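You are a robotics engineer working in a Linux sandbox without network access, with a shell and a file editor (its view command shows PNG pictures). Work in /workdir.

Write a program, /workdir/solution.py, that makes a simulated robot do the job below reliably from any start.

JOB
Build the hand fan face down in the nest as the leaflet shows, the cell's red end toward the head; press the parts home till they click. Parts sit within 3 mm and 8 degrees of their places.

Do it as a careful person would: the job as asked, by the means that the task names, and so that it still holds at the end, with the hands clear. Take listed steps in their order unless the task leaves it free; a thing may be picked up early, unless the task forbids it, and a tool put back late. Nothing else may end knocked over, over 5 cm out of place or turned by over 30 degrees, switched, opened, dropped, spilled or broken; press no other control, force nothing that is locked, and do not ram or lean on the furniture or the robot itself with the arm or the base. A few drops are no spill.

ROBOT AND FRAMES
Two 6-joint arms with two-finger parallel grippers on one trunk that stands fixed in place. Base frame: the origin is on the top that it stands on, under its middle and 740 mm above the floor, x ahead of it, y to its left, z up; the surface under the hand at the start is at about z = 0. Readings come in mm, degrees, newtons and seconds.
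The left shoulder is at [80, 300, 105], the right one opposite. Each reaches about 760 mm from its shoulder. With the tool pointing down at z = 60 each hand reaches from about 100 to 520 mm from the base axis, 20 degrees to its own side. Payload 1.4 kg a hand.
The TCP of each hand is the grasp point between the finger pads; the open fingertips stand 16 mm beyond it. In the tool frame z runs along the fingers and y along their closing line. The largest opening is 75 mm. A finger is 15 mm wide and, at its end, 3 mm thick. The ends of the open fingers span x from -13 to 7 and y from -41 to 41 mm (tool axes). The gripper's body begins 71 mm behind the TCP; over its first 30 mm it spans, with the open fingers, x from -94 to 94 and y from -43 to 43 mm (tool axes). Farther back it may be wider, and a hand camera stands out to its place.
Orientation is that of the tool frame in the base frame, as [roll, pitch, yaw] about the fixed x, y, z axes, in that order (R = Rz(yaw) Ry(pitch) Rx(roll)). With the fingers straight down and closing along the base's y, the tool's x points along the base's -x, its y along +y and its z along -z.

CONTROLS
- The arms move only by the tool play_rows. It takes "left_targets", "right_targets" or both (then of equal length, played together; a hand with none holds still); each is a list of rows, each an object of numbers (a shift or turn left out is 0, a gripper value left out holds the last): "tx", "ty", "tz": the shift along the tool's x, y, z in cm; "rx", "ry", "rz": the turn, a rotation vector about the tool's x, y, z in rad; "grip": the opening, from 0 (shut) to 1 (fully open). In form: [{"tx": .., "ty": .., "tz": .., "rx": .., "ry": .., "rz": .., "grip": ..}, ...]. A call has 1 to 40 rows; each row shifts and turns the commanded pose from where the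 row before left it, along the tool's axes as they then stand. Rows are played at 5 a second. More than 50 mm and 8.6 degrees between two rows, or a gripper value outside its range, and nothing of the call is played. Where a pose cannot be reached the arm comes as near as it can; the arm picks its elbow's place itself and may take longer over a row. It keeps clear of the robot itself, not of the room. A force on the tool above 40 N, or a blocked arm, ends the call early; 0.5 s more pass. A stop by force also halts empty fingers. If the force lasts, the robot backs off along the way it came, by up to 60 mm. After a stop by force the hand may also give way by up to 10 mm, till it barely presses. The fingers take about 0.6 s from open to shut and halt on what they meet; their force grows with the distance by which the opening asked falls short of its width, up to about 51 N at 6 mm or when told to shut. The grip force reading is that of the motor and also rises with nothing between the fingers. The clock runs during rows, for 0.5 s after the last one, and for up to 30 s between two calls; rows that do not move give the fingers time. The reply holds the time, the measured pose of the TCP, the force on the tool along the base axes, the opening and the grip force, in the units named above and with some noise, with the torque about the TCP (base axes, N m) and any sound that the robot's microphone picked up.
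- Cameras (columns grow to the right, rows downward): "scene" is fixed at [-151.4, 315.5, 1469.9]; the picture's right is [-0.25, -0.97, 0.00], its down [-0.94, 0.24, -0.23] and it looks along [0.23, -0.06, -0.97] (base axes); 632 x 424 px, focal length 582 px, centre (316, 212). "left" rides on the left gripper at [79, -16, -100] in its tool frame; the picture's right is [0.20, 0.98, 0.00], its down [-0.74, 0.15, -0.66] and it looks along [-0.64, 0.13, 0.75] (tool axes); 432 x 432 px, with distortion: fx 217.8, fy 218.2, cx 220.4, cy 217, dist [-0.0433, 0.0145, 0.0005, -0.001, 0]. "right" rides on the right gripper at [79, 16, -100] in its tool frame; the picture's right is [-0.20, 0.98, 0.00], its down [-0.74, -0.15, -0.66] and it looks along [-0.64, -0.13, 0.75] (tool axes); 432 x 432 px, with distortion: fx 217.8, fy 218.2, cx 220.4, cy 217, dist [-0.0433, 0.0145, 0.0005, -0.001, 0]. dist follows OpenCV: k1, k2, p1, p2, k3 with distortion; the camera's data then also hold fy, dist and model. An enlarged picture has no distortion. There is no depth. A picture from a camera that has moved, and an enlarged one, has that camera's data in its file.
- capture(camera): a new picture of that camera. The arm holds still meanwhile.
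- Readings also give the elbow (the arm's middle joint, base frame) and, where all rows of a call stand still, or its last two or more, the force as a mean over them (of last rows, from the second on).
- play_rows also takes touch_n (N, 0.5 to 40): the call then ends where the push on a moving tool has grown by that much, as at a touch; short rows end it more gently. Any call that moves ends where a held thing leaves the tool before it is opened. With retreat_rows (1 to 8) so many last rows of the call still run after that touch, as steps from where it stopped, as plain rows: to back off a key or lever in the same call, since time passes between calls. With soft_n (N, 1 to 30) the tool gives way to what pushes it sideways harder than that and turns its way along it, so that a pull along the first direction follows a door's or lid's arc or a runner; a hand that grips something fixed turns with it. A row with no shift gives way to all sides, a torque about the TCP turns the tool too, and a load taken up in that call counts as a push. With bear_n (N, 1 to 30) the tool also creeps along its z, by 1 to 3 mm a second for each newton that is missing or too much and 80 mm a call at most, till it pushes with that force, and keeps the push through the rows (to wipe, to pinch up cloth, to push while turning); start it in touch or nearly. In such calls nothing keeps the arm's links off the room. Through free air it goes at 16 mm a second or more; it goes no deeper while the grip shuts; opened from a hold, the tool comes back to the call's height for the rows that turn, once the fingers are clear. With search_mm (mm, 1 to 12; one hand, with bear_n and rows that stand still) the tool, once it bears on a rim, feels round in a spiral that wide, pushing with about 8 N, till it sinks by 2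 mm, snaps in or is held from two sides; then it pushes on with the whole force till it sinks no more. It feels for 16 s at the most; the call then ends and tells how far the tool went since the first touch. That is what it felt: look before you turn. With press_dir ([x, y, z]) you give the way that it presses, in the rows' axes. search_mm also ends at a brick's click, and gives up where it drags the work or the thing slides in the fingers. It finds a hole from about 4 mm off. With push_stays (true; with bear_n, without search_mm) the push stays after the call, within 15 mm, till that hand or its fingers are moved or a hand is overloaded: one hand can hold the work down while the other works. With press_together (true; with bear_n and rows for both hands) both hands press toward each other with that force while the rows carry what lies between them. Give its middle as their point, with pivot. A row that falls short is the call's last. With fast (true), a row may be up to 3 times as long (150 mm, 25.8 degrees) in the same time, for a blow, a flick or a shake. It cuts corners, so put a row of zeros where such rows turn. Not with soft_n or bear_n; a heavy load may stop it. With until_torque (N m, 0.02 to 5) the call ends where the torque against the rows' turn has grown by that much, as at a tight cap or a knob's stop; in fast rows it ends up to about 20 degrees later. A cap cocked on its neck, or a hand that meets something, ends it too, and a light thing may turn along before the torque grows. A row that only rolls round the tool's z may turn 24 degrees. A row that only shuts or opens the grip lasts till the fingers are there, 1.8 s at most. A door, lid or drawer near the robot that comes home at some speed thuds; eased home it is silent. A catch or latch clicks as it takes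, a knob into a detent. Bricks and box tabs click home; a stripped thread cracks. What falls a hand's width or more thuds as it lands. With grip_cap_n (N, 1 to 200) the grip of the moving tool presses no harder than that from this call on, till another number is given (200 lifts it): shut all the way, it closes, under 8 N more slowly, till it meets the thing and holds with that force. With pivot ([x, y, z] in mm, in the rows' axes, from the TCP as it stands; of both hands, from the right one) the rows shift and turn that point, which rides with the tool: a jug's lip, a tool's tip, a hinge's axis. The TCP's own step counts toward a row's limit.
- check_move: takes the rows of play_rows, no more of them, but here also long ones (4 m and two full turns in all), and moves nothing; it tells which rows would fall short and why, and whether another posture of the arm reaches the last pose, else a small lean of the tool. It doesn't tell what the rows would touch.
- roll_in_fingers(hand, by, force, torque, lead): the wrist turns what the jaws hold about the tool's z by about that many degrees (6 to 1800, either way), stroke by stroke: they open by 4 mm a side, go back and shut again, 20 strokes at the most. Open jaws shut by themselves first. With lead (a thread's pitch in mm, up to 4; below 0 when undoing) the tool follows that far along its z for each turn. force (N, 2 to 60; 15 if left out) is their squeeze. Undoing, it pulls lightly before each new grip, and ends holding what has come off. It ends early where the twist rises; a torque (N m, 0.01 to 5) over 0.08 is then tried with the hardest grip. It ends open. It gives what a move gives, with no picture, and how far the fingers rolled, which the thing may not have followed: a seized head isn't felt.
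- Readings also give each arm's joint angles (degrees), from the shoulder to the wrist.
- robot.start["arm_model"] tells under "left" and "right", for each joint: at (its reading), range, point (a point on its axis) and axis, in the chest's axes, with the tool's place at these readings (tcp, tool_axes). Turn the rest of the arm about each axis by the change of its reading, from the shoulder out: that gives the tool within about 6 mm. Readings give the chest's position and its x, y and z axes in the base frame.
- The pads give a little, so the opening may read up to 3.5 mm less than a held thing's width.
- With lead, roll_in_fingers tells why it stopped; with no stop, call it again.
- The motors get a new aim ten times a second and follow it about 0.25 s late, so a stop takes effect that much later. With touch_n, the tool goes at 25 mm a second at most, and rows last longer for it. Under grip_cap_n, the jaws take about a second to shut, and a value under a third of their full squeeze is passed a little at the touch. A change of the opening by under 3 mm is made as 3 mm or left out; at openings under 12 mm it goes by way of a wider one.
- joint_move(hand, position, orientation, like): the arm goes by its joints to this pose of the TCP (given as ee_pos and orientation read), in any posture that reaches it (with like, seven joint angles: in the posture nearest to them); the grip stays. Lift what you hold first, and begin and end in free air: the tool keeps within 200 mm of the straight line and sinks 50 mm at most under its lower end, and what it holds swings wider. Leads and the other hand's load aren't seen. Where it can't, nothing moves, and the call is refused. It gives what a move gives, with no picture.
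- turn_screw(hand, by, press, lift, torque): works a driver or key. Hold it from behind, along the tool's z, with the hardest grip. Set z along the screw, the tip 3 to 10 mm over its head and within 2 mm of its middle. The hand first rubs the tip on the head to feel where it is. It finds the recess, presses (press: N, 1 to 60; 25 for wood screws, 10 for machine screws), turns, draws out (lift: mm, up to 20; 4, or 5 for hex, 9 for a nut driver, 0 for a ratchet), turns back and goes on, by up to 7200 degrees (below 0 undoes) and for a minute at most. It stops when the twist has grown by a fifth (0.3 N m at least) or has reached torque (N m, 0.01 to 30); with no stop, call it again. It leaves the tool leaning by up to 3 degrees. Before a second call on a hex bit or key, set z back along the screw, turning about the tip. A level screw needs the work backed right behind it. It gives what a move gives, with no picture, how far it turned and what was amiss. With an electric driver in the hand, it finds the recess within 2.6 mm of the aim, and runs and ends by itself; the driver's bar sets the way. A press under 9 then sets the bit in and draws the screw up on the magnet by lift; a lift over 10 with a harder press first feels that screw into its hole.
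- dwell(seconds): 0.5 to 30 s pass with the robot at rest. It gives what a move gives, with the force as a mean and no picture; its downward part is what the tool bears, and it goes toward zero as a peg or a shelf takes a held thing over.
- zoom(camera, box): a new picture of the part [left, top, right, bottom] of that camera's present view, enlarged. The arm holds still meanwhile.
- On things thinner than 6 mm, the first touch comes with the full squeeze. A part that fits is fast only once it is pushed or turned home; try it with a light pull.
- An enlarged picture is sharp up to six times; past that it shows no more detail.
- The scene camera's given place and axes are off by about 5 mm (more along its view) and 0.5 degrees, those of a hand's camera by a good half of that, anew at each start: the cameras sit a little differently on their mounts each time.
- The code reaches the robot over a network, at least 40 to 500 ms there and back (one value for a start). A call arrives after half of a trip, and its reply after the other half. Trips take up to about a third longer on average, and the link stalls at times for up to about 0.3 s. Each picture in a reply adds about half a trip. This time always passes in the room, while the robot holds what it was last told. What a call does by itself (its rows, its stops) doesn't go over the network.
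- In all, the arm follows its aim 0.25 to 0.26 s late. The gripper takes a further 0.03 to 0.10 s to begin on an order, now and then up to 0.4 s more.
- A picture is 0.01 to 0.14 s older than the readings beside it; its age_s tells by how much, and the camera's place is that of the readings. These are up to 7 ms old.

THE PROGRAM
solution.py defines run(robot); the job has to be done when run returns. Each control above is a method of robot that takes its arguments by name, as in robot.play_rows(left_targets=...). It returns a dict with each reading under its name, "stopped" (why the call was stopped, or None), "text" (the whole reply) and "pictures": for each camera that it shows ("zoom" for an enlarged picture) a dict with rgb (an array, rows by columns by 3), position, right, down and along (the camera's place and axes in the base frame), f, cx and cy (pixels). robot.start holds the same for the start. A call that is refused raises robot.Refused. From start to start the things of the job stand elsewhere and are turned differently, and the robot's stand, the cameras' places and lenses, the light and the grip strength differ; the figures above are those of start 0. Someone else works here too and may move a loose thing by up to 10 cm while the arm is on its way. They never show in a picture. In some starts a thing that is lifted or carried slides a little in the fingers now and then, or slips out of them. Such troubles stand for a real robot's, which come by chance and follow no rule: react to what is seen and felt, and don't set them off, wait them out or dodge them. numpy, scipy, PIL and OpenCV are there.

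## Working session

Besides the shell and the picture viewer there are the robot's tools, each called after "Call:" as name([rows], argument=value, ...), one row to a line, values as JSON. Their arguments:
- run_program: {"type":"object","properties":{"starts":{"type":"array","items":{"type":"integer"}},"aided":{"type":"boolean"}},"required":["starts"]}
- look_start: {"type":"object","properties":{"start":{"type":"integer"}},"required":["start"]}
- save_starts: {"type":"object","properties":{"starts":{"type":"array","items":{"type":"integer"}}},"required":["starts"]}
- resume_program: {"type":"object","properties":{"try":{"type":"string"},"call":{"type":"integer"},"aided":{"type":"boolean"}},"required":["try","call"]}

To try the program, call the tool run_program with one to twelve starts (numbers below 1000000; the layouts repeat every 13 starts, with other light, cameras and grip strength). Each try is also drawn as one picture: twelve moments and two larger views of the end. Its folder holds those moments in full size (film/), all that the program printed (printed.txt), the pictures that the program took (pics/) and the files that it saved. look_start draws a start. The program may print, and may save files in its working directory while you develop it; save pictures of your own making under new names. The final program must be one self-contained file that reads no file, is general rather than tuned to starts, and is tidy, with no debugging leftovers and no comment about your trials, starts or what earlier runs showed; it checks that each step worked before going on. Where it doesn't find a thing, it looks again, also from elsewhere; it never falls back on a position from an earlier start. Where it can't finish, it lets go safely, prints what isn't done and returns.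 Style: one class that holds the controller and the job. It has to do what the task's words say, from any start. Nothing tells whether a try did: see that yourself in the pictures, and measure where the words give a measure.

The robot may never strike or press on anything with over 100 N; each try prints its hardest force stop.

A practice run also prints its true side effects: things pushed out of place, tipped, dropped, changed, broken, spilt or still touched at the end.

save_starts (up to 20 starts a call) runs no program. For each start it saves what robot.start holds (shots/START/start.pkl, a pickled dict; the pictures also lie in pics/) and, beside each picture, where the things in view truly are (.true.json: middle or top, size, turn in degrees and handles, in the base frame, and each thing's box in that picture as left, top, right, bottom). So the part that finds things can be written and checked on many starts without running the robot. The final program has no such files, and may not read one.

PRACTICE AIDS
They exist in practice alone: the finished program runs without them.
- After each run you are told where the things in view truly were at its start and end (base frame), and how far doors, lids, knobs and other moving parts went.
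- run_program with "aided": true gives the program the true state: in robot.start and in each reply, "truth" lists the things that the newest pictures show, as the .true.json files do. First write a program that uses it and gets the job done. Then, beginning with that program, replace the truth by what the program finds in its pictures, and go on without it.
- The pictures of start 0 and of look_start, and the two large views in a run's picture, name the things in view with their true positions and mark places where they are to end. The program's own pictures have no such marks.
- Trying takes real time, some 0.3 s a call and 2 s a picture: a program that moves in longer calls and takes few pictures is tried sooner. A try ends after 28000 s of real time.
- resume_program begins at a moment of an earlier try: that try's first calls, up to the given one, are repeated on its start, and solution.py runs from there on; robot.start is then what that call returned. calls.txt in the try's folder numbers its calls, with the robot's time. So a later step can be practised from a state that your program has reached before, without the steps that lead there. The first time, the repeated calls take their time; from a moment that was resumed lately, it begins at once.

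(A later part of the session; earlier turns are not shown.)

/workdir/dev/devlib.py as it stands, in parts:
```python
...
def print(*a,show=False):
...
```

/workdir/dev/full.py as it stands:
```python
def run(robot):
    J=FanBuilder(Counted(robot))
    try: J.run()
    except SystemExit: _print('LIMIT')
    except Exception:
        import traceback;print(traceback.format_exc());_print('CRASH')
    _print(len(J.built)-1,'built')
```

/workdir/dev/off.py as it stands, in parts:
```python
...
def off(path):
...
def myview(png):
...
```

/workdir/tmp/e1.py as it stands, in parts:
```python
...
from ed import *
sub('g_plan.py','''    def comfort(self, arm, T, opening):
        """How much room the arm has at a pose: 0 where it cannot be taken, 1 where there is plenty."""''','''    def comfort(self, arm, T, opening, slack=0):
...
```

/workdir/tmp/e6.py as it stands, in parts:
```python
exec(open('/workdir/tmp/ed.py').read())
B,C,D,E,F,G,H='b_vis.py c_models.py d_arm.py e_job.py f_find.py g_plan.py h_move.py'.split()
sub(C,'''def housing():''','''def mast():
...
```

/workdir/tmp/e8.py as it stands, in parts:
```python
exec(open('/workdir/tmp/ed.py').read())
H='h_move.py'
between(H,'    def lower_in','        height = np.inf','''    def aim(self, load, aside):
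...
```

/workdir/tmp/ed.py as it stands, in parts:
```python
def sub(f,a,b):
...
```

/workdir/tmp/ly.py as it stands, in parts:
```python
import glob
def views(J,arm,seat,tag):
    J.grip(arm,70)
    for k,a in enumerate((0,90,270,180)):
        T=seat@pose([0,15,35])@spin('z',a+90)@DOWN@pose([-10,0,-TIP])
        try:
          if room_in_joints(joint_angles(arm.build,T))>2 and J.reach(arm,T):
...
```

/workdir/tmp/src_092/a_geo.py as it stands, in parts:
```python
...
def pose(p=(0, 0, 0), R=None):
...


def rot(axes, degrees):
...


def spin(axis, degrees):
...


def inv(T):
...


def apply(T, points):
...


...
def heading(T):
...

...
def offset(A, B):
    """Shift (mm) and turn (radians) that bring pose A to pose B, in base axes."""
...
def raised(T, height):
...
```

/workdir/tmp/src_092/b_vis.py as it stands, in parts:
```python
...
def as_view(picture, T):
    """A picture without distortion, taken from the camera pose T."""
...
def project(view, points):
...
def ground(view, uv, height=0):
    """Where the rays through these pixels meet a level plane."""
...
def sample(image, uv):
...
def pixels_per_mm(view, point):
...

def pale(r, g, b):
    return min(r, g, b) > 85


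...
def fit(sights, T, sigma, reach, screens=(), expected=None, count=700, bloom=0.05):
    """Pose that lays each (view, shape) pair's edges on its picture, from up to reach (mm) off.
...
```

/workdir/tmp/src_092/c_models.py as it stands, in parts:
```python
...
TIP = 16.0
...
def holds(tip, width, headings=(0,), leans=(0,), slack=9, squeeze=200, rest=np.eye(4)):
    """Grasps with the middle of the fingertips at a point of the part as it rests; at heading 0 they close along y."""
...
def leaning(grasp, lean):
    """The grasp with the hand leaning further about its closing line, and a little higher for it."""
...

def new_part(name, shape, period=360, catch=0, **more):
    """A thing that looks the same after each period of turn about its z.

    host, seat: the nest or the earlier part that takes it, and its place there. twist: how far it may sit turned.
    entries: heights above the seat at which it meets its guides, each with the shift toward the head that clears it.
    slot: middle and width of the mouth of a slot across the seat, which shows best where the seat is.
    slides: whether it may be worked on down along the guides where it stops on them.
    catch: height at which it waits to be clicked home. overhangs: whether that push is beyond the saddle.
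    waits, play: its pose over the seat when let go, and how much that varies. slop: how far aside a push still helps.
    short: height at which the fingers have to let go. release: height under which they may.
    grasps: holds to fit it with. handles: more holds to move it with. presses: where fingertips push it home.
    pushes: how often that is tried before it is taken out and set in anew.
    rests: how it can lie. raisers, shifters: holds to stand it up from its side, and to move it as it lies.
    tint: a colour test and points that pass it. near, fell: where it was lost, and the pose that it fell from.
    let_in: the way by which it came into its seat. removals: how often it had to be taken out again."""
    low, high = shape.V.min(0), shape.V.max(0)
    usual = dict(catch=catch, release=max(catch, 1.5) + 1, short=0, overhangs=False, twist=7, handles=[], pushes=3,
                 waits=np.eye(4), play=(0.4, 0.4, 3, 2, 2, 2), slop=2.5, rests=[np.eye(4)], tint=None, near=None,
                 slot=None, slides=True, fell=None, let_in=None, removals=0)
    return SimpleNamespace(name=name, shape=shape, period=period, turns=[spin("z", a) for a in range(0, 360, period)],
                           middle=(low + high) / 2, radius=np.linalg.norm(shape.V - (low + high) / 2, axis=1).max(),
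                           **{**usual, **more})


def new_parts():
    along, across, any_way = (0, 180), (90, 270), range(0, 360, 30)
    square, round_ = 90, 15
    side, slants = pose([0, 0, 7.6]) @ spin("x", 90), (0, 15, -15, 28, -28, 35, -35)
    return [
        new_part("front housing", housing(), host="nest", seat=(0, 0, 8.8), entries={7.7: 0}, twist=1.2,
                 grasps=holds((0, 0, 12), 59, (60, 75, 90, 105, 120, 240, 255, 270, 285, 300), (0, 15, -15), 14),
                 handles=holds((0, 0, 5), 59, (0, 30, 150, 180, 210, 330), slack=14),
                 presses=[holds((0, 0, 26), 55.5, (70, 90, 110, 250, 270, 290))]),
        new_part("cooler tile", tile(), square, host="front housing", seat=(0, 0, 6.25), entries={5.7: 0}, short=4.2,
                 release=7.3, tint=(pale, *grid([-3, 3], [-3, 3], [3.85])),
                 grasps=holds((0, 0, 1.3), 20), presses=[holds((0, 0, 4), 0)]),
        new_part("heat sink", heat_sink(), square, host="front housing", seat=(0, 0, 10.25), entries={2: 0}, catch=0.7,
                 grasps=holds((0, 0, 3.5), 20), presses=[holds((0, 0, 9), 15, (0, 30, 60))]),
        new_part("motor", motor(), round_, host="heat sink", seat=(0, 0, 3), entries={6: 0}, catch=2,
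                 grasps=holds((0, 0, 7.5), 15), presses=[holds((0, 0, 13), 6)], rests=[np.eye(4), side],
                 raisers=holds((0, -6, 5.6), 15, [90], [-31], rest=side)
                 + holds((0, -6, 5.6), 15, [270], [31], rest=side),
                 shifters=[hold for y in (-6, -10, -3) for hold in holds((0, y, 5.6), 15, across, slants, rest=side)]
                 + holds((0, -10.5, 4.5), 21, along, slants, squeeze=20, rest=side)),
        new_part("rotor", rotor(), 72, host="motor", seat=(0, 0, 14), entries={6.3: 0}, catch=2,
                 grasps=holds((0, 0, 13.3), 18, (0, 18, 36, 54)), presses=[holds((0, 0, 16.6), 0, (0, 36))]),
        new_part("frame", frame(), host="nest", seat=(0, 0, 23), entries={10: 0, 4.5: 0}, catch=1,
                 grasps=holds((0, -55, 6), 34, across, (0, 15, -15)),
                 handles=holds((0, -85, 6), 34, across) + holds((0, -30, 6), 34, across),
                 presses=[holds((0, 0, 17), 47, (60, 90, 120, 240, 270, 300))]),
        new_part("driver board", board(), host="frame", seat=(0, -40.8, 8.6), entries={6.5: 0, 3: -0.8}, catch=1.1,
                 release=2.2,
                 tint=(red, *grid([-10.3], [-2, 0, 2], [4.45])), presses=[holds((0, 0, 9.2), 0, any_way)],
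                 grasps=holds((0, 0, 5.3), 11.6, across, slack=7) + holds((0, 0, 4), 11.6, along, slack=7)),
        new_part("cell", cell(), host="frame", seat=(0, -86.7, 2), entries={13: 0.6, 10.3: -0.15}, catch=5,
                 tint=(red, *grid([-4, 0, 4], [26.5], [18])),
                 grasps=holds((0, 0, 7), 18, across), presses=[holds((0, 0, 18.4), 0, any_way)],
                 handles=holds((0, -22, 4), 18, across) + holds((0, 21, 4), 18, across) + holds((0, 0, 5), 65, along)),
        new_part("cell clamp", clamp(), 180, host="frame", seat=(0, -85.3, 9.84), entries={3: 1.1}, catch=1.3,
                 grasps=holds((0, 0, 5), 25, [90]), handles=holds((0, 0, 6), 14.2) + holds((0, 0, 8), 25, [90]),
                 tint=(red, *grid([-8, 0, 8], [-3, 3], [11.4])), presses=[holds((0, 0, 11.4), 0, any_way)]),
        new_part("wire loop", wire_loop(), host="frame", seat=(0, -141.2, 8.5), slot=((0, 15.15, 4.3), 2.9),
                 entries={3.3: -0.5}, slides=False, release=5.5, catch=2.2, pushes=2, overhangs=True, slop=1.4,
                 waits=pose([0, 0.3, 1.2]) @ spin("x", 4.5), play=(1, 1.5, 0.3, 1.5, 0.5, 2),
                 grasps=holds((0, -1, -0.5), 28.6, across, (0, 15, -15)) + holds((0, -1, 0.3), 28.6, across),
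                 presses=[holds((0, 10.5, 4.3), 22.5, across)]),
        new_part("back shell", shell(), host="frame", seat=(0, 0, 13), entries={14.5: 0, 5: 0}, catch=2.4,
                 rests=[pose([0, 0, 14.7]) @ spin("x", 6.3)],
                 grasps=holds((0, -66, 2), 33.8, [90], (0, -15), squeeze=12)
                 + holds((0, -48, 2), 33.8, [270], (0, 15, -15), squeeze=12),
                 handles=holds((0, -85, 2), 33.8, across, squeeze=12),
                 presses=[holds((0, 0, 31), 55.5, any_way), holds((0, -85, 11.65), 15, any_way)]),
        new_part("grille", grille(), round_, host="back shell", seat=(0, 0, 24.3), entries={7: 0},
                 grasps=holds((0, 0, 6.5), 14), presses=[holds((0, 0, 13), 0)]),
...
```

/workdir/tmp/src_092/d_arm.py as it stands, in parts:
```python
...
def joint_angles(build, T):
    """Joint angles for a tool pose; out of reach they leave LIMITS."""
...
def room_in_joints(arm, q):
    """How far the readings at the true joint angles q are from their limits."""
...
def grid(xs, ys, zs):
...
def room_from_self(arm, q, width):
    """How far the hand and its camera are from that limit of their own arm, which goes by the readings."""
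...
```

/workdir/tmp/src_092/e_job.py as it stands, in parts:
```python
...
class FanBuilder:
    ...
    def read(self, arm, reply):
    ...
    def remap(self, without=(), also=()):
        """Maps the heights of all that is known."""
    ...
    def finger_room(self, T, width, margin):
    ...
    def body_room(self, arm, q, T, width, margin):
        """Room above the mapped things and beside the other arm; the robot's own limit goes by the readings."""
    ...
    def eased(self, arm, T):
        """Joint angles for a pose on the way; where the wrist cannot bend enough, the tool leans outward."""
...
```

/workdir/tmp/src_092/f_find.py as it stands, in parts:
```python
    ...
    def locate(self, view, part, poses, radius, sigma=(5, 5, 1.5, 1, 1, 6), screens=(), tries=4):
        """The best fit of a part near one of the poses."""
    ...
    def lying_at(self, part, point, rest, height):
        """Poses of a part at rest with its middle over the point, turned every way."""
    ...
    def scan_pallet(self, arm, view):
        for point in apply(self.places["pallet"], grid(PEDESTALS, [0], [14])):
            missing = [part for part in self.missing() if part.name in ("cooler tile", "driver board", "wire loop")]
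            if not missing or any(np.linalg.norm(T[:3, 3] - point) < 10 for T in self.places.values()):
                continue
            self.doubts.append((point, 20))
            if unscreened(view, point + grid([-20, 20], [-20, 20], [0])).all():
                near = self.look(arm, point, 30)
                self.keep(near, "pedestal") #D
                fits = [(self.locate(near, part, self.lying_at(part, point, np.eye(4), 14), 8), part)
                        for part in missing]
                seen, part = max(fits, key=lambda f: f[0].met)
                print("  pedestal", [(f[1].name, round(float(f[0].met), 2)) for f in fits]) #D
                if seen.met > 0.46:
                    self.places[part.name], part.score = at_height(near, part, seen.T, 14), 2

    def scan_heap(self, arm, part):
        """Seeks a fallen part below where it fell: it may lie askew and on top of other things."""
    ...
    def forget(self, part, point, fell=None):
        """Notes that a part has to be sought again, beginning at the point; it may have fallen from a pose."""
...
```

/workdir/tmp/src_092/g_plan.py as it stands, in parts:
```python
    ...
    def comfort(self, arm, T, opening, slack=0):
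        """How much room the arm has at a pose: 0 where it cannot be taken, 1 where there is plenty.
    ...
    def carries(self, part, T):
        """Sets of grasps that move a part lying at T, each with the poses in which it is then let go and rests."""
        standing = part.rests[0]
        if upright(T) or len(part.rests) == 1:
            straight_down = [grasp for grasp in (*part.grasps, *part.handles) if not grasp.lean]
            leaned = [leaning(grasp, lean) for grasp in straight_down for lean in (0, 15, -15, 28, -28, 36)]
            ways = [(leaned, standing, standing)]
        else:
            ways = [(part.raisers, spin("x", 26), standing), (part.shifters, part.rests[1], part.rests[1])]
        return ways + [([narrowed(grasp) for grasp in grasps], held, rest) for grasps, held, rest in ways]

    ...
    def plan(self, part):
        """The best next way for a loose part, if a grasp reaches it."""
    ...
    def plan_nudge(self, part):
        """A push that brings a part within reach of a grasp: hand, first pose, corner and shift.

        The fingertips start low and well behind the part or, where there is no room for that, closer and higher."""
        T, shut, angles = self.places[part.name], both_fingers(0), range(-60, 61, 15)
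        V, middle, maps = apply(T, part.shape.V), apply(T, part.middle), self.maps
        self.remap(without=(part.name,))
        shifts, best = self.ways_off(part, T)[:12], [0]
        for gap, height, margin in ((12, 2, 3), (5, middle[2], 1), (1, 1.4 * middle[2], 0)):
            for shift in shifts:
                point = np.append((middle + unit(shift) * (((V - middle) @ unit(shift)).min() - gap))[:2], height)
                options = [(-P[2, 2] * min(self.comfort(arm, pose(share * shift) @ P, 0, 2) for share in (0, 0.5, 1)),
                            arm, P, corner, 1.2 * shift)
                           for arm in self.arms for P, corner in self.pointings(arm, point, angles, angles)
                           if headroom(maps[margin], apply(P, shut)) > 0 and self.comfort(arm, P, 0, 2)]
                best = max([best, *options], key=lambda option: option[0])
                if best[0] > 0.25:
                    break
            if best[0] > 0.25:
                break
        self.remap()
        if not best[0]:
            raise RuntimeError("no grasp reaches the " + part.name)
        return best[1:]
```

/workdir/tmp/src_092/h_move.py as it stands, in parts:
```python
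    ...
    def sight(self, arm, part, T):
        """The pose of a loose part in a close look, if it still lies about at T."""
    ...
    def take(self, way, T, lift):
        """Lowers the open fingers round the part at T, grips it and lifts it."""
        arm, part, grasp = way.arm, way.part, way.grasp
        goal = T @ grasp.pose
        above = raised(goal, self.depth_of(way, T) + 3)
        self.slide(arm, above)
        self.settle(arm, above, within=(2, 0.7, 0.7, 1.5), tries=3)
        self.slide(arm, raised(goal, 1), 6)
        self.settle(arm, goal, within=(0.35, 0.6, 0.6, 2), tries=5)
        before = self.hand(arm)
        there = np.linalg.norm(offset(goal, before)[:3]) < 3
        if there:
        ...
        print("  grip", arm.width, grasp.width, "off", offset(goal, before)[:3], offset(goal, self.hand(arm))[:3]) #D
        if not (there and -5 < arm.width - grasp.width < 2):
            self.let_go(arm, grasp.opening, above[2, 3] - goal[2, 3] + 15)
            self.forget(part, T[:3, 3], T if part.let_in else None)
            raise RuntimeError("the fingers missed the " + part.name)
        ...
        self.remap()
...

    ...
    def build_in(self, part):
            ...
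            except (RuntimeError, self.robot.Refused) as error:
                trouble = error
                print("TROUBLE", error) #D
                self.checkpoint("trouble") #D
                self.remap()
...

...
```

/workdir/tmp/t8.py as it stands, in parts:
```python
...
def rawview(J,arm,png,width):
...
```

```bash
cd /workdir && cat > tmp/e93.py <<'E'
exec(open('/workdir/tmp/ed.py').read())
sub('b_vis.py','''def pale(r, g, b):''','''def warm(r, g, b):
    """Orange, which turns yellow and then white in bright light."""
    return r > 0.97 * g and (r - b > 20 or r > 245)


def pale(r, g, b):''')
sub('c_models.py','tint=(red, *grid([-8, 0, 8], [-3, 3], [11.4]))','tint=(warm, *grid([-8, 0, 8], [-3, 3], [11.4]))')
sub('c_models.py','''                 presses=[holds((0, 10.5, 4.3), 22.5, across)]),''','''                 pinches=[hold for z in (-0.5, 1.1) for x in (-11.5, 11.5) for hold in holds((x, 15, z), 5.6, across)]
                 + holds((0, -1, 1.1), 28.6, across) + holds((0, -12.5, 1.1), 4.6, along),
                 presses=[holds((0, 10.5, 4.3), 22.5, across)]),''')
sub('c_models.py','''    grasps: holds to fit it with. handles: more holds to move it with. presses: where fingertips push it home.
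    pushes: how often that is tried before it is taken out and set in anew.''','''    grasps: holds to fit it with. handles: more holds to move it with. pinches: such holds as a last resort.
    presses: where fingertips push it home. pushes: how often that is tried before it is taken out and set in anew.''')
sub('c_models.py','slot=None, slides=True, fell=None, let_in=None, removals=0)','slot=None, slides=True, pinches=[], fell=None, let_in=None, removals=0)')
sub('g_plan.py','''            straight_down = [grasp for grasp in (*part.grasps, *part.handles) if not grasp.lean]
            leaned = [leaning(grasp, lean) for grasp in straight_down for lean in (0, 15, -15, 28, -28, 36)]
            ways = [(leaned, standing, standing)]
''','''            ways = [([leaning(grasp, lean) for grasp in grasps if not grasp.lean for lean in (0, 15, -15, 28, -28, 36)],
                     standing, standing) for grasps in (part.grasps + part.handles, part.pinches) if grasps]
''')
sub('g_plan.py','''        if not best[0]:
            raise''','''        if not best[0]:
            self.forget(part, middle, T if T[2, 3] > 3 else None)
            raise''')
sub('h_move.py','if not (there and -5 < arm.width - grasp.width < 2):','if not (there and max(grasp.width - 5, 1) < arm.width < grasp.width + 2):')
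sub('h_move.py','self.forget(part, T[:3, 3], T if part.let_in else None)','self.forget(part, T[:3, 3], T if T[2, 3] > 3 else None)')
sub('h_move.py','''                trouble = error
''','''                trouble = error
                print("Trying again: %s." % error)
''')
sub('f_find.py','if seen.met > 0.46:','if seen.met > (0.46 if part.fell is None else 0.6):')
E
python3 tmp/e93.py
cat > tmp/t12.py <<'E'
exec(open('/workdir/tmp/t8.py').read().split("if __name__")[0])
import time as tm
J=off(glob.glob('runs/091_start104/cp_*built_cell_clamp.pk')[0]);arm=[a for a in J.arms if a.side=='left'][0]
J.keep=J.drawn=lambda *a,**k:None
fresh={p.name:p for p in new_parts()};part=J.things['wire loop'];
for p in J.parts: p.pinches=fresh[p.name].pinches
P='runs/092_start117/pics/%d_zoom.png';pal=J.things['pallet'];PT=J.places['pallet'].copy();L0=J.places['wire loop'].copy()
print('pallet',PT[:3,3],heading(PT),'loop',L0[:3,3],heading(L0))
def corrected(ref):
    v=rawview(J,arm,P%ref,0)
    s=J.locate(v,pal,[pose(PT[:3,3],rot('z',a)@PT[:3,:3]) for a in range(-10,11,2)],40,(8,8,8,2,2,6))
    print(ref,'pallet met',s.met,offset(PT,s.T)*[1,1,1,57,57,57]);return PT@inv(s.T)
for ref,n in ((676,678),(701,703),(711,713)):
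    C=corrected(ref);v=rawview(J,arm,P%n,0);v.T=C@v.T;v.screens=[]
    w=rawview(J,arm,P%ref,0);w.T=C@w.T;w.screens=[(s,C@T) for s,T in w.screens]
    s=J.locate(v,part,J.lying_at(part,L0[:3,3],np.eye(4),14),8);print('  level met',s.met)
    def look(a,p,r):
        c=project(v,np.array(p));h=r*pixels_per_mm(v,np.array(p))*1.1;s=216/h
        M=np.array([[s,0,216-s*c[0]],[0,s,216-s*c[1]]]);im=cv2.warpAffine(v.rgb,M,(432,432),flags=cv2.INTER_AREA,borderMode=cv2.BORDER_REPLICATE)
        x=as_view(dict(rgb=im,f=v.f*s,cx=216+s*(v.c[0]-c[0])+.5,cy=216+s*(v.c[1]-c[1])+.5),v.T);return x
    J.look=look;J.places.pop(part.name,None);part.near,part.fell=L0[:3,3],L0;J.remap();t=tm.time()
    J.scan_heap(arm,part);print('  heap time',tm.time()-t)
    if part.name in J.places:
        T=J.places[part.name];print('  pose',offset(L0,T)*[1,1,1,57,57,57])
        J.look=lambda *a:v;S=J.sight(arm,part,T)
        t=tm.time();way=J.plan(part)
        print('  way',way and (way.arm.side,way.ease,way.seat is None,way.grasp.width,way.grasp.opening,way.grasp.lean,apply(way.grasp.pose,[0,0,TIP]),getattr(way,'rest',np.eye(4))[:3,3]),tm.time()-t)
E
python3 tmp/t12.py 2>&1 | cut -c1-200
```

```text
pallet [204.11 375.26   0.  ] 56.84688177129054 loop [174.92 333.93  14.  ] -123.21172545753569
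676 pallet met 0.6983621292750887 [ 0.81 -0.09 -3.4   0.18  0.11 -0.04]
  level met 0.3877840498312387
  nest [-0.    0.03 -0.    0.    0.    0.  ] 0.009126362866540713
  work [0. 0. 0. 0. 0. 0.] 0.0
  heap 0.0 0.6462915078069102 113.42898388859909 [171.46 325.72   2.36] landed [171.8  326.4   10.36] -121.761102920914 0.8696712451389425
  heap 5.0 0.6874086597435913 123.54332043518336 [172.81 327.01   8.33] landed [172.83 327.05   8.83] -122.75185435702683 0.9278986006560271
  heap time 2.4024994373321533
  pose [ -2.09  -6.87  -5.17  18.68 -11.61   0.41]
  sight [ 0.01  0.02  0.16  0.06 -0.68  0.02] 0.7150827048684291 r 116.02060428736652 free z 3.7765564521458987
  way None 0.20801305770874023
701 pallet met 0.6505981579613215 [ 0.66  0.92 -2.87  0.14  0.12  0.02]
  level met 0.30658088065373185
  nest [-0.    0.06 -0.01  0.   -0.   -0.  ] 0.005059224149579836
  work [0. 0. 0. 0. 0. 0.] 0.0
  heap 0.0 0.6193006980535035 110.79089665476866 [169.92 323.72   1.28] landed [171.26 325.58   9.28] -121.3508075264917 0.6332586044676768
  heap 5.0 0.6530811780740653 116.62813292771501 [172.65 326.53   8.26] landed [172.74 326.65   8.76] -123.06897603009024 0.9288935214508341
  heap time 2.020854949951172
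  pose [ -2.19  -7.28  -5.24  18.63 -11.38   0.1 ]
  sight [ 0.02  0.05  0.16 -0.03 -0.37  0.09] 0.6787166094162475 r 115.84627751501901 free z 3.9387693278068134
  way None 0.22949481010437012
711 pallet met 0.6789146536648224 [ 1.21 -1.83 -2.7   0.09  0.71  0.12]
  level met 0.6591271872746199
  nest [-0.  0.  0.  0.  0. -0.] 4.0872829760258887e-07
  work [0. 0. 0. 0. 0. 0.] 0.0
  heap 0.0 0.688935809642416 127.05641747428221 [172.57 329.94   4.74] landed [172.64 328.64   8.74] -121.92305546388741 0.9490632054696561
  heap 5.0 0.7454423909700565 142.8390959577402 [172.62 329.26   6.85] landed [172.65 328.69   8.6 ] -122.00478462515896 0.946709745050762
  heap time 3.939509391784668
  pose [-2.27 -5.24 -5.4  16.86 -8.52  1.15]
  sight [ 0.    0.01 -0.04  0.01 -0.56 -0.19] 0.7602856208444234 r 116.22911361470297 free z 0.7020607817321824
  way None 0.3781867027282715
```

```bash
cd /workdir && cat >> tmp/t12.py <<'E'
J.remap(without=(part.name,))
for k,(grasps,held,rest) in enumerate(J.carries(part,T)):
  for g in grasps:
    P=T@g.pose
    for a in J.arms:
        q=joint_angles(a.build,P);over=J.eased(a,raised(P,45));jr=min(room_in_joints(a,q),room_in_joints(a,over))
        if jr>0 and k in (1,): print(k,a.side,apply(g.pose,[0,0,TIP]).round(1),g.width,g.lean,'joints %.1f self %.1f body %.1f finger %.1f %.1f'%(jr,min(room_from_self(a,q,g.opening),room_from_self(a,over,g.opening)),J.body_room(a,q,P,g.opening,6),J.finger_room(P,g.opening,1),J.finger_room(P,g.opening,3)),round(J.comfort(a,P,g.opening),2))
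E
python3 tmp/t12.py 2>&1 | cut -c1-200 | tail -n +25
```

```text
  work [0. 0. 0. 0. 0. 0.] 0.0
  heap 0.0 0.688935809642416 127.05641747428221 [172.57 329.94   4.74] landed [172.64 328.64   8.74] -121.92305546388741 0.9490632054696561
  heap 5.0 0.7454423909700565 142.8390959577402 [172.62 329.26   6.85] landed [172.65 328.69   8.6 ] -122.00478462515896 0.946709745050762
  heap time 3.8078043460845947
  pose [-2.27 -5.24 -5.4  16.86 -8.52  1.15]
  sight [ 0.    0.01 -0.04  0.01 -0.56 -0.19] 0.7602856208444234 r 116.22911361470297 free z 0.7020607817321824
  way None 0.3385884761810303
1 left [-11.5  15.   -0.5] 5.6 0 joints 22.8 self -30.3 body 22.5 finger -5.8 -6.2 0
1 left [-11.5  15.    0.4] 5.6 15 joints 17.8 self -17.2 body -3.7 finger 1.5 -3.9 0
1 left [-11.5  15.    0.4] 5.6 15 joints 18.9 self -20.5 body 6.4 finger -6.1 -6.9 0
1 left [-11.5  15.    1.1] 5.6 28 joints 12.5 self -0.5 body -33.5 finger -24.5 -26.3 0
1 left [-11.5  15.    1.1] 5.6 28 joints 14.5 self -10.8 body -7.3 finger -5.4 -7.5 0
1 left [-11.5  15.    1.6] 5.6 36 joints 9.1 self 8.5 body -52.3 finger -45.6 -45.6 0.0
1 left [-11.5  15.    0.4] 5.6 15 joints 12.5 self -32.1 body -21.8 finger -6.0 -6.9 0
1 left [-11.5  15.    1.1] 5.6 28 joints 9.7 self -27.4 body -33.5 finger -6.9 -7.4 0
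1 left [-11.5  15.    1.6] 5.6 36 joints 8.8 self -25.9 body -18.0 finger -7.5 -7.8 0
1 left [11.5 15.  -0.5] 5.6 0 joints 21.7 self -50.9 body 14.9 finger -5.2 -7.6 0
1 left [11.5 15.   0.4] 5.6 15 joints 17.5 self -26.2 body -5.7 finger -7.2 -8.4 0
1 left [11.5 15.   0.4] 5.6 15 joints 17.4 self -38.7 body -5.4 finger -5.1 -8.4 0
1 left [11.5 15.   1.1] 5.6 28 joints 12.8 self -4.4 body -33.6 finger -33.6 -33.6 0
1 right [11.5 15.   1.1] 5.6 28 joints 1.5 self 236.6 body -33.6 finger -33.6 -33.6 0
1 left [11.5 15.   1.1] 5.6 28 joints 13.1 self -29.5 body -23.4 finger -7.1 -9.0 0
1 left [11.5 15.   1.6] 5.6 36 joints 9.6 self 5.7 body -52.8 finger -52.9 -52.9 0.0
1 right [11.5 15.   1.6] 5.6 36 joints 6.9 self 241.2 body -52.8 finger -52.9 -52.9 0.0
1 left [11.5 15.   0.4] 5.6 15 joints 4.9 self -39.1 body -29.2 finger -29.7 -29.7 0
1 left [11.5 15.   1.1] 5.6 28 joints 4.0 self -37.9 body -52.9 finger -49.6 -49.6 0
1 left [11.5 15.   1.6] 5.6 36 joints 4.0 self -38.8 body -68.3 finger -56.7 -59.2 0
1 left [-11.5  15.    1.1] 5.6 0 joints 22.4 self -30.3 body 24.0 finger 3.7 -4.6 0
1 left [-11.5  15.    2. ] 5.6 15 joints 17.3 self -17.1 body -4.0 finger 3.0 -2.4 0
1 left [-11.5  15.    2. ] 5.6 15 joints 19.2 self -21.1 body 7.9 finger -4.2 -5.4 0
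1 left [-11.5  15.    2.7] 5.6 28 joints 12.1 self -0.6 body -31.9 finger -23.0 -24.8 0
1 left [-11.5  15.    2.7] 5.6 28 joints 14.8 self -11.1 body -5.8 finger -4.9 -6.0 0
1 left [-11.5  15.    3.2] 5.6 36 joints 8.7 self 8.5 body -50.8 finger -44.1 -44.1 0.0
1 left [-11.5  15.    2. ] 5.6 15 joints 12.9 self -33.7 body -20.3 finger -4.5 -5.3 0
1 left [-11.5  15.    2.7] 5.6 28 joints 9.6 self -26.9 body -38.0 finger -5.4 -5.9 0
1 left [-11.5  15.    3.2] 5.6 36 joints 9.1 self -25.7 body -16.5 finger -6.0 -6.3 0
1 left [11.5 15.   1.1] 5.6 0 joints 21.3 self -50.7 body 16.4 finger -3.5 -6.1 0
1 left [11.5 15.   2. ] 5.6 15 joints 17.0 self -25.9 body -4.2 finger -5.7 -6.9 0
1 left [11.5 15.   2. ] 5.6 15 joints 17.8 self -38.5 body -3.9 finger -3.5 -6.9 0
1 left [11.5 15.   2.7] 5.6 28 joints 12.4 self -4.3 body -32.1 finger -32.0 -32.0 0
1 right [11.5 15.   2.7] 5.6 28 joints 1.7 self 236.4 body -32.1 finger -32.0 -32.0 0
1 left [11.5 15.   2.7] 5.6 28 joints 13.4 self -30.2 body -21.8 finger -4.5 -7.5 0
1 left [11.5 15.   3.2] 5.6 36 joints 9.2 self 5.8 body -51.2 finger -45.7 -51.4 0.0
1 right [11.5 15.   3.2] 5.6 36 joints 7.1 self 241.1 body -51.2 finger -45.7 -51.4 0.0
1 left [11.5 15.   2. ] 5.6 15 joints 4.1 self -39.4 body -27.7 finger -28.2 -32.1 0
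1 left [11.5 15.   2.7] 5.6 28 joints 4.0 self -37.8 body -51.4 finger -48.1 -48.1 0
1 left [11.5 15.   3.2] 5.6 36 joints 4.0 self -40.1 body -66.8 finger -55.2 -57.7 0
1 left [ 0.  -1.   1.1] 28.6 0 joints 19.6 self -42.7 body 19.5 finger -2.7 -3.1 0
1 left [ 0. -1.  2.] 28.6 15 joints 16.2 self -34.5 body -2.8 finger -6.2 -7.6 0
1 left [ 0. -1.  2.] 28.6 15 joints 17.5 self -24.3 body 4.8 finger -2.9 -3.3 0
1 left [ 0.  -1.   2.7] 28.6 28 joints 12.3 self -15.9 body -27.1 finger -26.8 -26.8 0
1 left [ 0.  -1.   2.7] 28.6 28 joints 12.7 self -26.6 body -8.9 finger -3.6 -4.0 0
1 left [ 0.  -1.   3.2] 28.6 36 joints 9.6 self -5.0 body -42.6 finger -37.8 -42.3 0
1 left [ 0. -1.  2.] 28.6 15 joints 7.4 self -40.4 body -24.0 finger -31.5 -31.5 0
1 left [ 0.  -1.   2.7] 28.6 28 joints 4.0 self -32.5 body -41.7 finger -42.1 -47.7 0
1 left [ 0.  -1.   3.2] 28.6 36 joints 5.6 self -36.6 body -47.7 finger -50.2 -53.6 0
1 left [  0.  -12.5   1.1] 4.6 0 joints 5.5 self -34.5 body -16.4 finger -6.9 -9.4 0
1 left [  0.  -12.5   2. ] 4.6 15 joints 5.7 self -30.4 body -38.2 finger -25.3 -34.8 0
1 left [  0.  -12.5   2. ] 4.6 15 joints 6.0 self -30.2 body 11.9 finger -3.9 -4.0 0
1 left [  0.  -12.5   2.7] 4.6 28 joints 9.2 self -33.3 body -62.4 finger -45.3 -54.1 0
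1 left [  0.  -12.5   3.2] 4.6 36 joints 12.2 self -38.0 body -89.1 finger -57.9 -71.4 0
1 left [  0.  -12.5   1.1] 4.6 0 joints 17.9 self -4.1 body 10.8 finger -4.8 -5.3 0
1 left [  0.  -12.5   2. ] 4.6 15 joints 17.5 self 17.9 body 36.9 finger -3.9 -4.0 0.0
1 left [  0.  -12.5   2. ] 4.6 15 joints 11.0 self -26.5 body -6.7 finger -4.0 -4.8 0
1 left [  0.  -12.5   2.7] 4.6 28 joints 15.0 self 20.2 body 54.4 finger -4.2 -4.2 0.0
1 left [  0.  -12.5   2.7] 4.6 28 joints 2.9 self -33.4 body -17.6 finger -3.3 -4.4 0
1 right [  0.  -12.5   2.7] 4.6 28 joints 17.1 self 249.3 body -30.2 finger -3.3 -4.4 0.0
1 left [  0.  -12.5   3.2] 4.6 36 joints 13.1 self 22.3 body 42.2 finger -4.7 -4.7 0.0
```

```bash
cd /workdir && cat > tmp/e94.py <<'E'
exec(open('/workdir/tmp/ed.py').read())
sub('c_models.py','''                 pinches=[hold for z in (-0.5, 1.1) for x in (-11.5, 11.5) for hold in holds((x, 15, z), 5.6, across)]
                 + holds((0, -1, 1.1), 28.6, across) + holds((0, -12.5, 1.1), 4.6, along),
''','''                 pinches=[((-11.5, 15, 2), 5.6, across), ((11.5, 15, 2), 5.6, across), ((0, -12.5, 2), 4.6, along)],
''')
sub('c_models.py','pinches: such holds as a last resort.','pinches: spots to take it by as a last resort.')
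sub('c_models.py','''def new_part(name''','''def pinching(part, T):
    """Grasps of single spots of a thin part, with the hand held upright however the part lies at T."""
    lie = pose(R=rot("z", -heading(T)) @ T[:3, :3])
    return [hold for spot, width, headings in part.pinches for depth in (2.5, 0.9)
            for hold in holds(apply(lie, spot) - [0, 0, depth], width, headings, rest=lie)]


def new_part(name''')
sub('g_plan.py','(part.grasps + part.handles, part.pinches) if grasps]','(part.grasps + part.handles, pinching(part, T)) if grasps]')
sub('f_find.py','''                fits = [(self.locate(near, part, self.lying_at(part, point, np.eye(4), 14), 8), part)
                        for part in missing]
''','''                fits = [(self.locate(near, part, self.lying_at(part, point, np.eye(4), 14), 8), part)
                        for part in missing]
''')
sub('f_find.py','''                if seen.met > (0.46 if part.fell is None else 0.6):
''','''                if seen.met > 0.46 and part.fell is not None:
                    seen = fit([(near, part.shape)], seen.T, (5, 5, 5, 15, 15, 6), 2)
                    print("  slant", seen.T[2, 2], seen.met) #D
                if seen.met > 0.46 and seen.T[2, 2] > 0.99:
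''')
E
python3 tmp/e94.py
python3 - <<'E'
s=open('/workdir/tmp/t12.py').read()
s=s.replace("print('  level met',s.met)","print('  level met',s.met);s=fit([(v,part.shape)],s.T,(5,5,5,15,15,6),2);print('  slant',s.T[2,2],s.met)")
s=s.replace("if jr>0 and k in (1,):","if jr>0 and k in (1,3) and g.lean<20 and room_from_self(a,q,g.opening)>0:")
s+='''
import glob
for f in sorted(glob.glob('runs/089_*/my/*pedestal*.png')):
    v=myview(f);p=ground(v,v.size/2,16);s=J.locate(v,part,J.lying_at(part,p,np.eye(4),14),8)
    if s.met>.6: u=fit([(v,part.shape)],s.T,(5,5,5,15,15,6),2);print(f,round(s.met,2),round(s.T[2,2],4),round(u.T[2,2],4),round(u.met,2))
'''
open('/workdir/tmp/t12.py','w').write(s)
E
python3 tmp/t12.py 2>&1 | cut -c1-200 | grep -v -E "nest|work"
```

```text
pallet [204.11 375.26   0.  ] 56.84688177129054 loop [174.92 333.93  14.  ] -123.21172545753569
676 pallet met 0.6983621292750887 [ 0.81 -0.09 -3.4   0.18  0.11 -0.04]
  level met 0.3877840498312387
  slant 0.9220923419674709 0.7335092468330817
  heap 0.0 0.6462915078069102 113.42898388859909 [171.46 325.72   2.36] landed [171.8  326.4   10.36] -121.761102920914 0.8696712451389425
  heap 5.0 0.6874086597435913 123.54332043518336 [172.81 327.01   8.33] landed [172.83 327.05   8.83] -122.75185435702683 0.9278986006560271
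  heap time 3.692465305328369
  pose [ -2.09  -6.87  -5.17  18.68 -11.61   0.41]
  sight [ 0.01  0.02  0.16  0.06 -0.68  0.02] 0.7150827048684291 r 116.02060428736652 free z 3.7765564521458987
  way ('left', np.float64(0.653054843849907), True, 5.6, 14.6, 15, array([-11.16,  15.01,   2.07]), array([319.35, 368.87,   0.  ])) 0.47151684761047363
701 pallet met 0.6505981579613215 [ 0.66  0.92 -2.87  0.14  0.12  0.02]
  level met 0.30658088065373185
  slant 0.9233017888083971 0.6963048868615404
  heap 0.0 0.6193006980535035 110.79089665476866 [169.92 323.72   1.28] landed [171.26 325.58   9.28] -121.3508075264917 0.6332586044676768
  heap 5.0 0.6530811780740653 116.62813292771501 [172.65 326.53   8.26] landed [172.74 326.65   8.76] -123.06897603009024 0.9288935214508341
  heap time 3.7643213272094727
  pose [ -2.19  -7.28  -5.24  18.63 -11.38   0.1 ]
  sight [ 0.02  0.05  0.16 -0.03 -0.37  0.09] 0.6787166094162475 r 115.84627751501901 free z 3.9387693278068134
  way ('left', np.float64(0.5836139390275396), True, 5.6, 14.6, 15, array([-11.17,  15.01,   2.07]), array([319.35, 368.87,   0.  ])) 0.49469470977783203
711 pallet met 0.6789146536648224 [ 1.21 -1.83 -2.7   0.09  0.71  0.12]
  level met 0.6591271872746199
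  slant 0.9461572646521259 0.7245533395513797
  heap 0.0 0.688935809642416 127.05641747428221 [172.57 329.94   4.74] landed [172.64 328.64   8.74] -121.92305546388741 0.9490632054696561
  heap 5.0 0.7454423909700565 142.8390959577402 [172.62 329.26   6.85] landed [172.65 328.69   8.6 ] -122.00478462515896 0.946709745050762
  heap time 3.6973628997802734
  pose [-2.27 -5.24 -5.4  16.86 -8.52  1.15]
  sight [ 0.    0.01 -0.04  0.01 -0.56 -0.19] 0.7602856208444234 r 116.22911361470297 free z 0.7020607817321824
  way ('left', np.float64(0.3372202791810302), True, 5.6, 14.6, 15, array([-11.21,  15.03,   2.05]), array([319.35, 368.87,   0.  ])) 0.4461684226989746
1 left [-10.7  15.1  -0.4] 5.6 0 joints 20.3 self 6.4 body 51.1 finger -3.4 -3.4 0.0
1 left [-10.7  15.1   0.5] 5.6 15 joints 15.7 self 12.2 body 11.7 finger 4.7 -0.9 0.4
1 left [-10.7  15.1   0.5] 5.6 15 joints 22.5 self 5.7 body 62.7 finger -2.8 -4.2 0.0
1 left [-11.2  15.    1.1] 5.6 0 joints 19.9 self 6.9 body 52.7 finger -1.8 -1.8 0.0
1 left [-11.2  15.    2.1] 5.6 15 joints 15.3 self 12.5 body 13.3 finger 6.3 0.7 0.4
1 left [-11.2  15.    2.1] 5.6 15 joints 22.2 self 6.0 body 64.3 finger -1.2 -2.6 0.0
1 left [  0.8 -12.4  -0.4] 4.6 0 joints 18.0 self 14.1 body 38.4 finger -6.1 -6.1 0.0
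1 left [  0.8 -12.4   0.5] 4.6 15 joints 14.7 self 16.5 body 44.8 finger -6.8 -6.8 0.0
1 left [  0.3 -12.5   1.1] 4.6 0 joints 17.6 self 14.5 body 40.0 finger -4.5 -4.5 0.0
1 left [  0.3 -12.5   2.1] 4.6 15 joints 14.3 self 16.8 body 46.4 finger -5.2 -5.2 0.0
1 left [  0.3 -12.5   2.1] 4.6 15 joints 18.5 self 0.4 body 17.0 finger -3.2 -4.1 0
3 left [-10.7  15.1  -0.4] 5.6 0 joints 20.3 self 6.4 body 51.1 finger -3.4 -3.4 0.0
3 left [-10.7  15.1   0.5] 5.6 15 joints 15.7 self 12.2 body 11.7 finger 4.7 -1.3 0.4
3 left [-10.7  15.1   0.5] 5.6 15 joints 22.5 self 5.7 body 62.7 finger -1.3 -4.2 0.0
3 left [-11.2  15.    1.1] 5.6 0 joints 19.9 self 6.9 body 52.7 finger -1.8 -1.8 0.0
3 left [-11.2  15.    2.1] 5.6 15 joints 15.3 self 12.5 body 13.3 finger 6.3 0.3 0.4
3 left [-11.2  15.    2.1] 5.6 15 joints 22.2 self 6.0 body 64.3 finger 0.3 -2.6 0.0
3 left [  0.8 -12.4  -0.4] 4.6 0 joints 18.0 self 14.1 body 38.4 finger -6.1 -6.1 0.0
3 left [  0.8 -12.4   0.5] 4.6 15 joints 14.7 self 16.5 body 44.8 finger -6.8 -6.8 0.0
3 left [  0.3 -12.5   1.1] 4.6 0 joints 17.6 self 14.5 body 40.0 finger -4.5 -4.5 0.0
3 left [  0.3 -12.5   2.1] 4.6 15 joints 14.3 self 16.8 body 46.4 finger -5.2 -5.2 0.0
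3 left [  0.3 -12.5   2.1] 4.6 15 joints 18.5 self 0.4 body 17.0 finger -3.2 -3.6 0
runs/089_start85/my/0104_pedestal.png 0.71 1.0 0.9998 0.72
runs/089_start86/my/0098_pedestal.png 0.74 1.0 1.0 0.74
runs/089_start87/my/0098_pedestal.png 0.71 0.9999 0.9997 0.71
runs/089_start88/my/0094_pedestal.png 0.75 1.0 0.9998 0.75
runs/089_start89/my/0104_pedestal.png 0.75 1.0 0.9999 0.74
runs/089_start90/my/0106_pedestal.png 0.73 1.0 1.0 0.73
runs/089_start91/my/0100_pedestal.png 0.74 1.0 0.9999 0.75
runs/089_start92/my/0084_pedestal.png 0.74 1.0 1.0 0.74
runs/089_start93/my/0104_pedestal.png 0.76 1.0 0.9997 0.77
runs/089_start94/my/0088_pedestal.png 0.75 0.9999 0.9998 0.75
runs/089_start95/my/0090_pedestal.png 0.74 1.0 1.0 0.75
runs/089_start96/my/0106_pedestal.png 0.72 0.9999 0.9998 0.72
```

```bash
cd /workdir && cat > tmp/e95.py <<'E'
exec(open('/workdir/tmp/ed.py').read())
sub('c_models.py','''def pinching(part, T):''','''def pinching(part, T, depth):''')
sub('c_models.py','''    return [hold for spot, width, headings in part.pinches for depth in (2.5, 0.9)
''','''    return [hold for spot, width, headings in part.pinches
''')
sub('g_plan.py','''            ways = [([leaning(grasp, lean) for grasp in grasps if not grasp.lean for lean in (0, 15, -15, 28, -28, 36)],
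                     standing, standing) for grasps in (part.grasps + part.handles, pinching(part, T)) if grasps]
''','''            sets = [part.grasps + part.handles, *[pinching(part, T, depth) for depth in (3.5, 2.3, 0.9)]]
            ways = [([leaning(grasp, lean) for grasp in grasps if not grasp.lean for lean in (0, 15, -15, 28, -28, 36)],
                     standing, standing) for grasps in sets if grasps]
''')
E
python3 tmp/e95.py; python3 tmp/t12.py 2>&1 | cut -c1-200 | grep -E "way|Error|Trace"; for r in runs/092_* runs/090_*; do echo -n "$r $(wc -l < $r/calls.txt) $(tail -1 $r/calls.txt | cut -d' ' -f2); "; done; echo;  for r in runs/089_*; do echo -n "$r $(wc -l < $r/calls.txt) $(grep -c TROUBLE $r/log.txt); "; done; grep -h TROUBLE runs/089_*/log.txt runs/091_*/log.txt runs/062_*/log.txt | sort | uniq -c
```

```text
  way ('left', np.float64(0.3135883745547067), True, 5.6, 14.6, 15, array([-10.2 ,  15.04,  -0.34]), array([319.35, 368.87,   0.  ])) 0.43576931953430176
  way ('left', np.float64(0.3112826967396455), True, 5.6, 14.6, 15, array([-10.2 ,  15.05,  -0.35]), array([319.35, 368.87,   0.  ])) 0.47708630561828613
  way ('left', np.float64(0.3245781072873867), True, 5.6, 14.6, 15, array([-10.38,  15.13,  -0.41]), array([319.35, 368.87,   0.  ])) 0.48592042922973633
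runs/092_start109 828 1011.2; runs/092_start110 1094 1545.3; runs/092_start111 979 1506.0; runs/092_start112 904 1131.8; runs/092_start113 943 1357.6; runs/092_start114 955 1398.7; runs/092_start115 1038 1815.7; runs/092_start116 953 1225.3; runs/092_start117 659 942.2; runs/092_start118 930 1549.0; runs/092_start119 979 1216.8; runs/092_start120 948 1364.4; runs/090_start100 1002 1461.4; runs/090_start101 1203 1781.0; runs/090_start102 900 1325.7; runs/090_start103 813 1129.1; runs/090_start104 1163 1542.1; runs/090_start105 898 1278.3; runs/090_start106 908 1139.5; runs/090_start107 844 1331.3; runs/090_start108 873 1286.1; runs/090_start97 784 1067.5; runs/090_start98 1054 1446.0; runs/090_start99 833 1169.2; 
runs/089_start85 906 0; runs/089_start86 853 0; runs/089_start87 829 0; runs/089_start88 892 0; runs/089_start89 839 0; runs/089_start90 869 3; runs/089_start91 853 2; runs/089_start92 904 0; runs/089_start93 1049 0; runs/089_start94 825 1; runs/089_start95 880 0; runs/089_start96 903 1;       7 TROUBLE no grasp reaches the motor
      3 TROUBLE the back shell is not in its seat
      1 TROUBLE the cell clamp is not in its seat
      1 TROUBLE the fingers missed the back shell
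      1 TROUBLE the fingers missed the front housing
      1 TROUBLE the fingers missed the grille
      1 TROUBLE the fingers missed the rotor
      1 TROUBLE the frame is no longer where it was
      3 TROUBLE the heat sink is no longer where it was
      3 TROUBLE the left arm was stopped on its way
      2 TROUBLE the motor is no longer where it was
      1 TROUBLE the rotor is no longer where it was
      1 TROUBLE the trim ring slipped out of the fingers
```

```bash
cd /workdir && cat > tmp/t13.py <<'E'
exec(open('/workdir/tmp/t8.py').read().split("if __name__")[0])
for n,(u,v) in {102:(215,225),189:(218,228),205:(200,228),812:(215,215),969:(215,222),1047:(205,222)}.items():
    b,g,r=map(float,cv2.imread(f'runs/092_start110/pics/{n}_zoom.png')[v,u]);print(n,warm(r,g,b),end=' ')
print()
# colour margins of the other tinted parts in the brightest start
J=off(glob.glob('runs/089_start91/cp_*surveyed.pk')[0]);J.keep=lambda *a,**k:None
fresh={p.name:p for p in new_parts()}
for name in ('cell clamp','cell','driver board','cooler tile'):
    part=fresh[name];out=[]
    for f in sorted(glob.glob('runs/0[5689][0-9]_*/my/*sight_'+name.replace(' ','_')+'.png')+glob.glob('runs/0[5689][0-9]_*/my/*sight '+name+'.png'))[-45:]:
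        v=myview(f);h=14 if name in('driver board','cooler tile') else 0;p=ground(v,v.size/2,h+part.middle[2])
        tint,part.tint=part.tint,None;s=J.locate(v,part,J.lying_at(part,p,np.eye(4),h),8,tries=2);part.tint=tint
        if s.met<.5: continue
        best=-9
        for S in ([np.eye(4),spin('z',180)] if name in('cell','driver board') else [np.eye(4)]):
            c=sample(v.smooth,project(v,apply(s.T@S,tint[1:]))[None])[0];r,g,b=c.T
            m={'cell clamp':(r-b)/255,'cooler tile':c.min(1)/255}.get(name,(r-np.maximum(g,b))/(r+g+b+30));best=max(best,np.median(m))
        out.append(round(float(best),2))
    print(name,sorted(out))
E
timeout 280 python3 tmp/t13.py 2>&1 | cut -c1-400
```

```text
102 True 189 True 205 True 812 True 969 True 1047 True 
cell clamp [0.4, 0.45, 0.45, 0.45, 0.47, 0.47, 0.47, 0.47, 0.48, 0.48, 0.48, 0.49, 0.49, 0.5, 0.5, 0.5, 0.51, 0.52, 0.52, 0.53, 0.53, 0.55, 0.55, 0.57, 0.57, 0.57, 0.58, 0.58, 0.58, 0.6, 0.6, 0.61, 0.62, 0.63, 0.63, 0.65, 0.66, 0.66, 0.67, 0.67, 0.68, 0.7, 0.71, 0.74]
cell [0.32, 0.34, 0.34, 0.35, 0.35, 0.35, 0.35, 0.36, 0.37, 0.37, 0.37, 0.37, 0.37, 0.38, 0.38, 0.38, 0.38, 0.38, 0.38, 0.38, 0.39, 0.39, 0.39, 0.39, 0.4, 0.4, 0.4, 0.4, 0.4, 0.4, 0.41, 0.42, 0.42, 0.43, 0.44, 0.44, 0.45, 0.45, 0.45, 0.46, 0.46, 0.46, 0.47, 0.47, 0.48]
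driver board [0.34, 0.34, 0.35, 0.36, 0.36, 0.36, 0.36, 0.36, 0.37, 0.37, 0.37, 0.37, 0.37, 0.37, 0.37, 0.38, 0.38, 0.38, 0.38, 0.38, 0.38, 0.4, 0.4, 0.4, 0.4, 0.4, 0.4, 0.4, 0.41, 0.41, 0.41, 0.42, 0.42, 0.42, 0.43]
cooler tile [0.41, 0.44, 0.45, 0.49, 0.49, 0.51, 0.51, 0.52, 0.53, 0.55, 0.55, 0.56, 0.56, 0.56, 0.56, 0.57, 0.59, 0.6, 0.61, 0.63, 0.64, 0.64, 0.65, 0.65, 0.65, 0.66, 0.66, 0.69, 0.69, 0.7, 0.71, 0.72, 0.74, 0.75, 0.76, 0.8, 0.81, 0.83]
```

```bash
cd /workdir && ./mk dev/full.py >/dev/null && python3 dev/fake.py runs/089_start91/cp_*surveyed.pk 2>&1 | tail -16 | cut -c1-150; ./mk && python3 tmp/lint.py; awk 'length>120' solution.py; grep -c "^class " solution.py; grep -n "print(" solution.py; cp solution.py tmp/final_093.py; rm -rf tmp/src_093; cp -r src tmp/src_093; diff tmp/final_092.py solution.py | head -90
```

```text
089_start91 0 cpu 28 housing:Dl | tile:Dl | sink:Dl | motor:Rl Dl | rotor:Dl detour12:3/0s detour12:3/0s | frame:Dl | board:Dl | cell:Dl | clamp:Rl Dl
built
unused func run
4 prints; open( 0
1
2098:                print("Trying again: %s." % error)
2122:            print("Stopped: %s." % error)
2127:                print("The %s hand is not clear: %s." % (arm.side, error))
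2129:        print("Not built in: %s." % ", ".join(left) if left else "The fan is built.")
301a302,306
> def warm(r, g, b):
>     """Orange, which turns yellow and then white in bright light."""
>     return r > 0.97 * g and (r - b > 20 or r > 245)
> 
> 
604a610,616
> def pinching(part, T, depth):
>     """Grasps of single spots of a thin part, with the hand held upright however the part lies at T."""
>     lie = pose(R=rot("z", -heading(T)) @ T[:3, :3])
>     return [hold for spot, width, headings in part.pinches
>             for hold in holds(apply(lie, spot) - [0, 0, depth], width, headings, rest=lie)]
> 
> 
615,616c627,628
<     grasps: holds to fit it with. handles: more holds to move it with. presses: where fingertips push it home.
<     pushes: how often that is tried before it is taken out and set in anew.
---
>     grasps: holds to fit it with. handles: more holds to move it with. pinches: spots to take it by as a last resort.
>     presses: where fingertips push it home. pushes: how often that is tried before it is taken out and set in anew.
623c635
<                  slot=None, slides=True, fell=None, let_in=None, removals=0)
---
>                  slot=None, slides=True, pinches=[], fell=None, let_in=None, removals=0)
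665c677
<                  tint=(red, *grid([-8, 0, 8], [-3, 3], [11.4])), presses=[holds((0, 0, 11.4), 0, any_way)]),
---
>                  tint=(warm, *grid([-8, 0, 8], [-3, 3], [11.4])), presses=[holds((0, 0, 11.4), 0, any_way)]),
669a682
>                  pinches=[((-11.5, 15, 2), 5.6, across), ((11.5, 15, 2), 5.6, across), ((0, -12.5, 2), 4.6, along)],
1460c1473,1475
<                 if seen.met > 0.46:
---
>                 if seen.met > 0.46 and part.fell is not None:
>                     seen = fit([(near, part.shape)], seen.T, (5, 5, 5, 15, 15, 6), 2)
>                 if seen.met > 0.46 and seen.T[2, 2] > 0.99:
1613,1615c1628,1630
<             straight_down = [grasp for grasp in (*part.grasps, *part.handles) if not grasp.lean]
<             leaned = [leaning(grasp, lean) for grasp in straight_down for lean in (0, 15, -15, 28, -28, 36)]
<             ways = [(leaned, standing, standing)]
---
>             sets = [part.grasps + part.handles, *[pinching(part, T, depth) for depth in (3.5, 2.3, 0.9)]]
>             ways = [([leaning(grasp, lean) for grasp in grasps if not grasp.lean for lean in (0, 15, -15, 28, -28, 36)],
>                      standing, standing) for grasps in sets if grasps]
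1718a1734
>             self.forget(part, middle, T if T[2, 3] > 3 else None)
1787c1803
<         if not (there and -5 < arm.width - grasp.width < 2):
---
>         if not (there and max(grasp.width - 5, 1) < arm.width < grasp.width + 2):
1789c1805
<             self.forget(part, T[:3, 3], T if part.let_in else None)
---
>             self.forget(part, T[:3, 3], T if T[2, 3] > 3 else None)
2081a2098
>                 print("Trying again: %s." % error)
```

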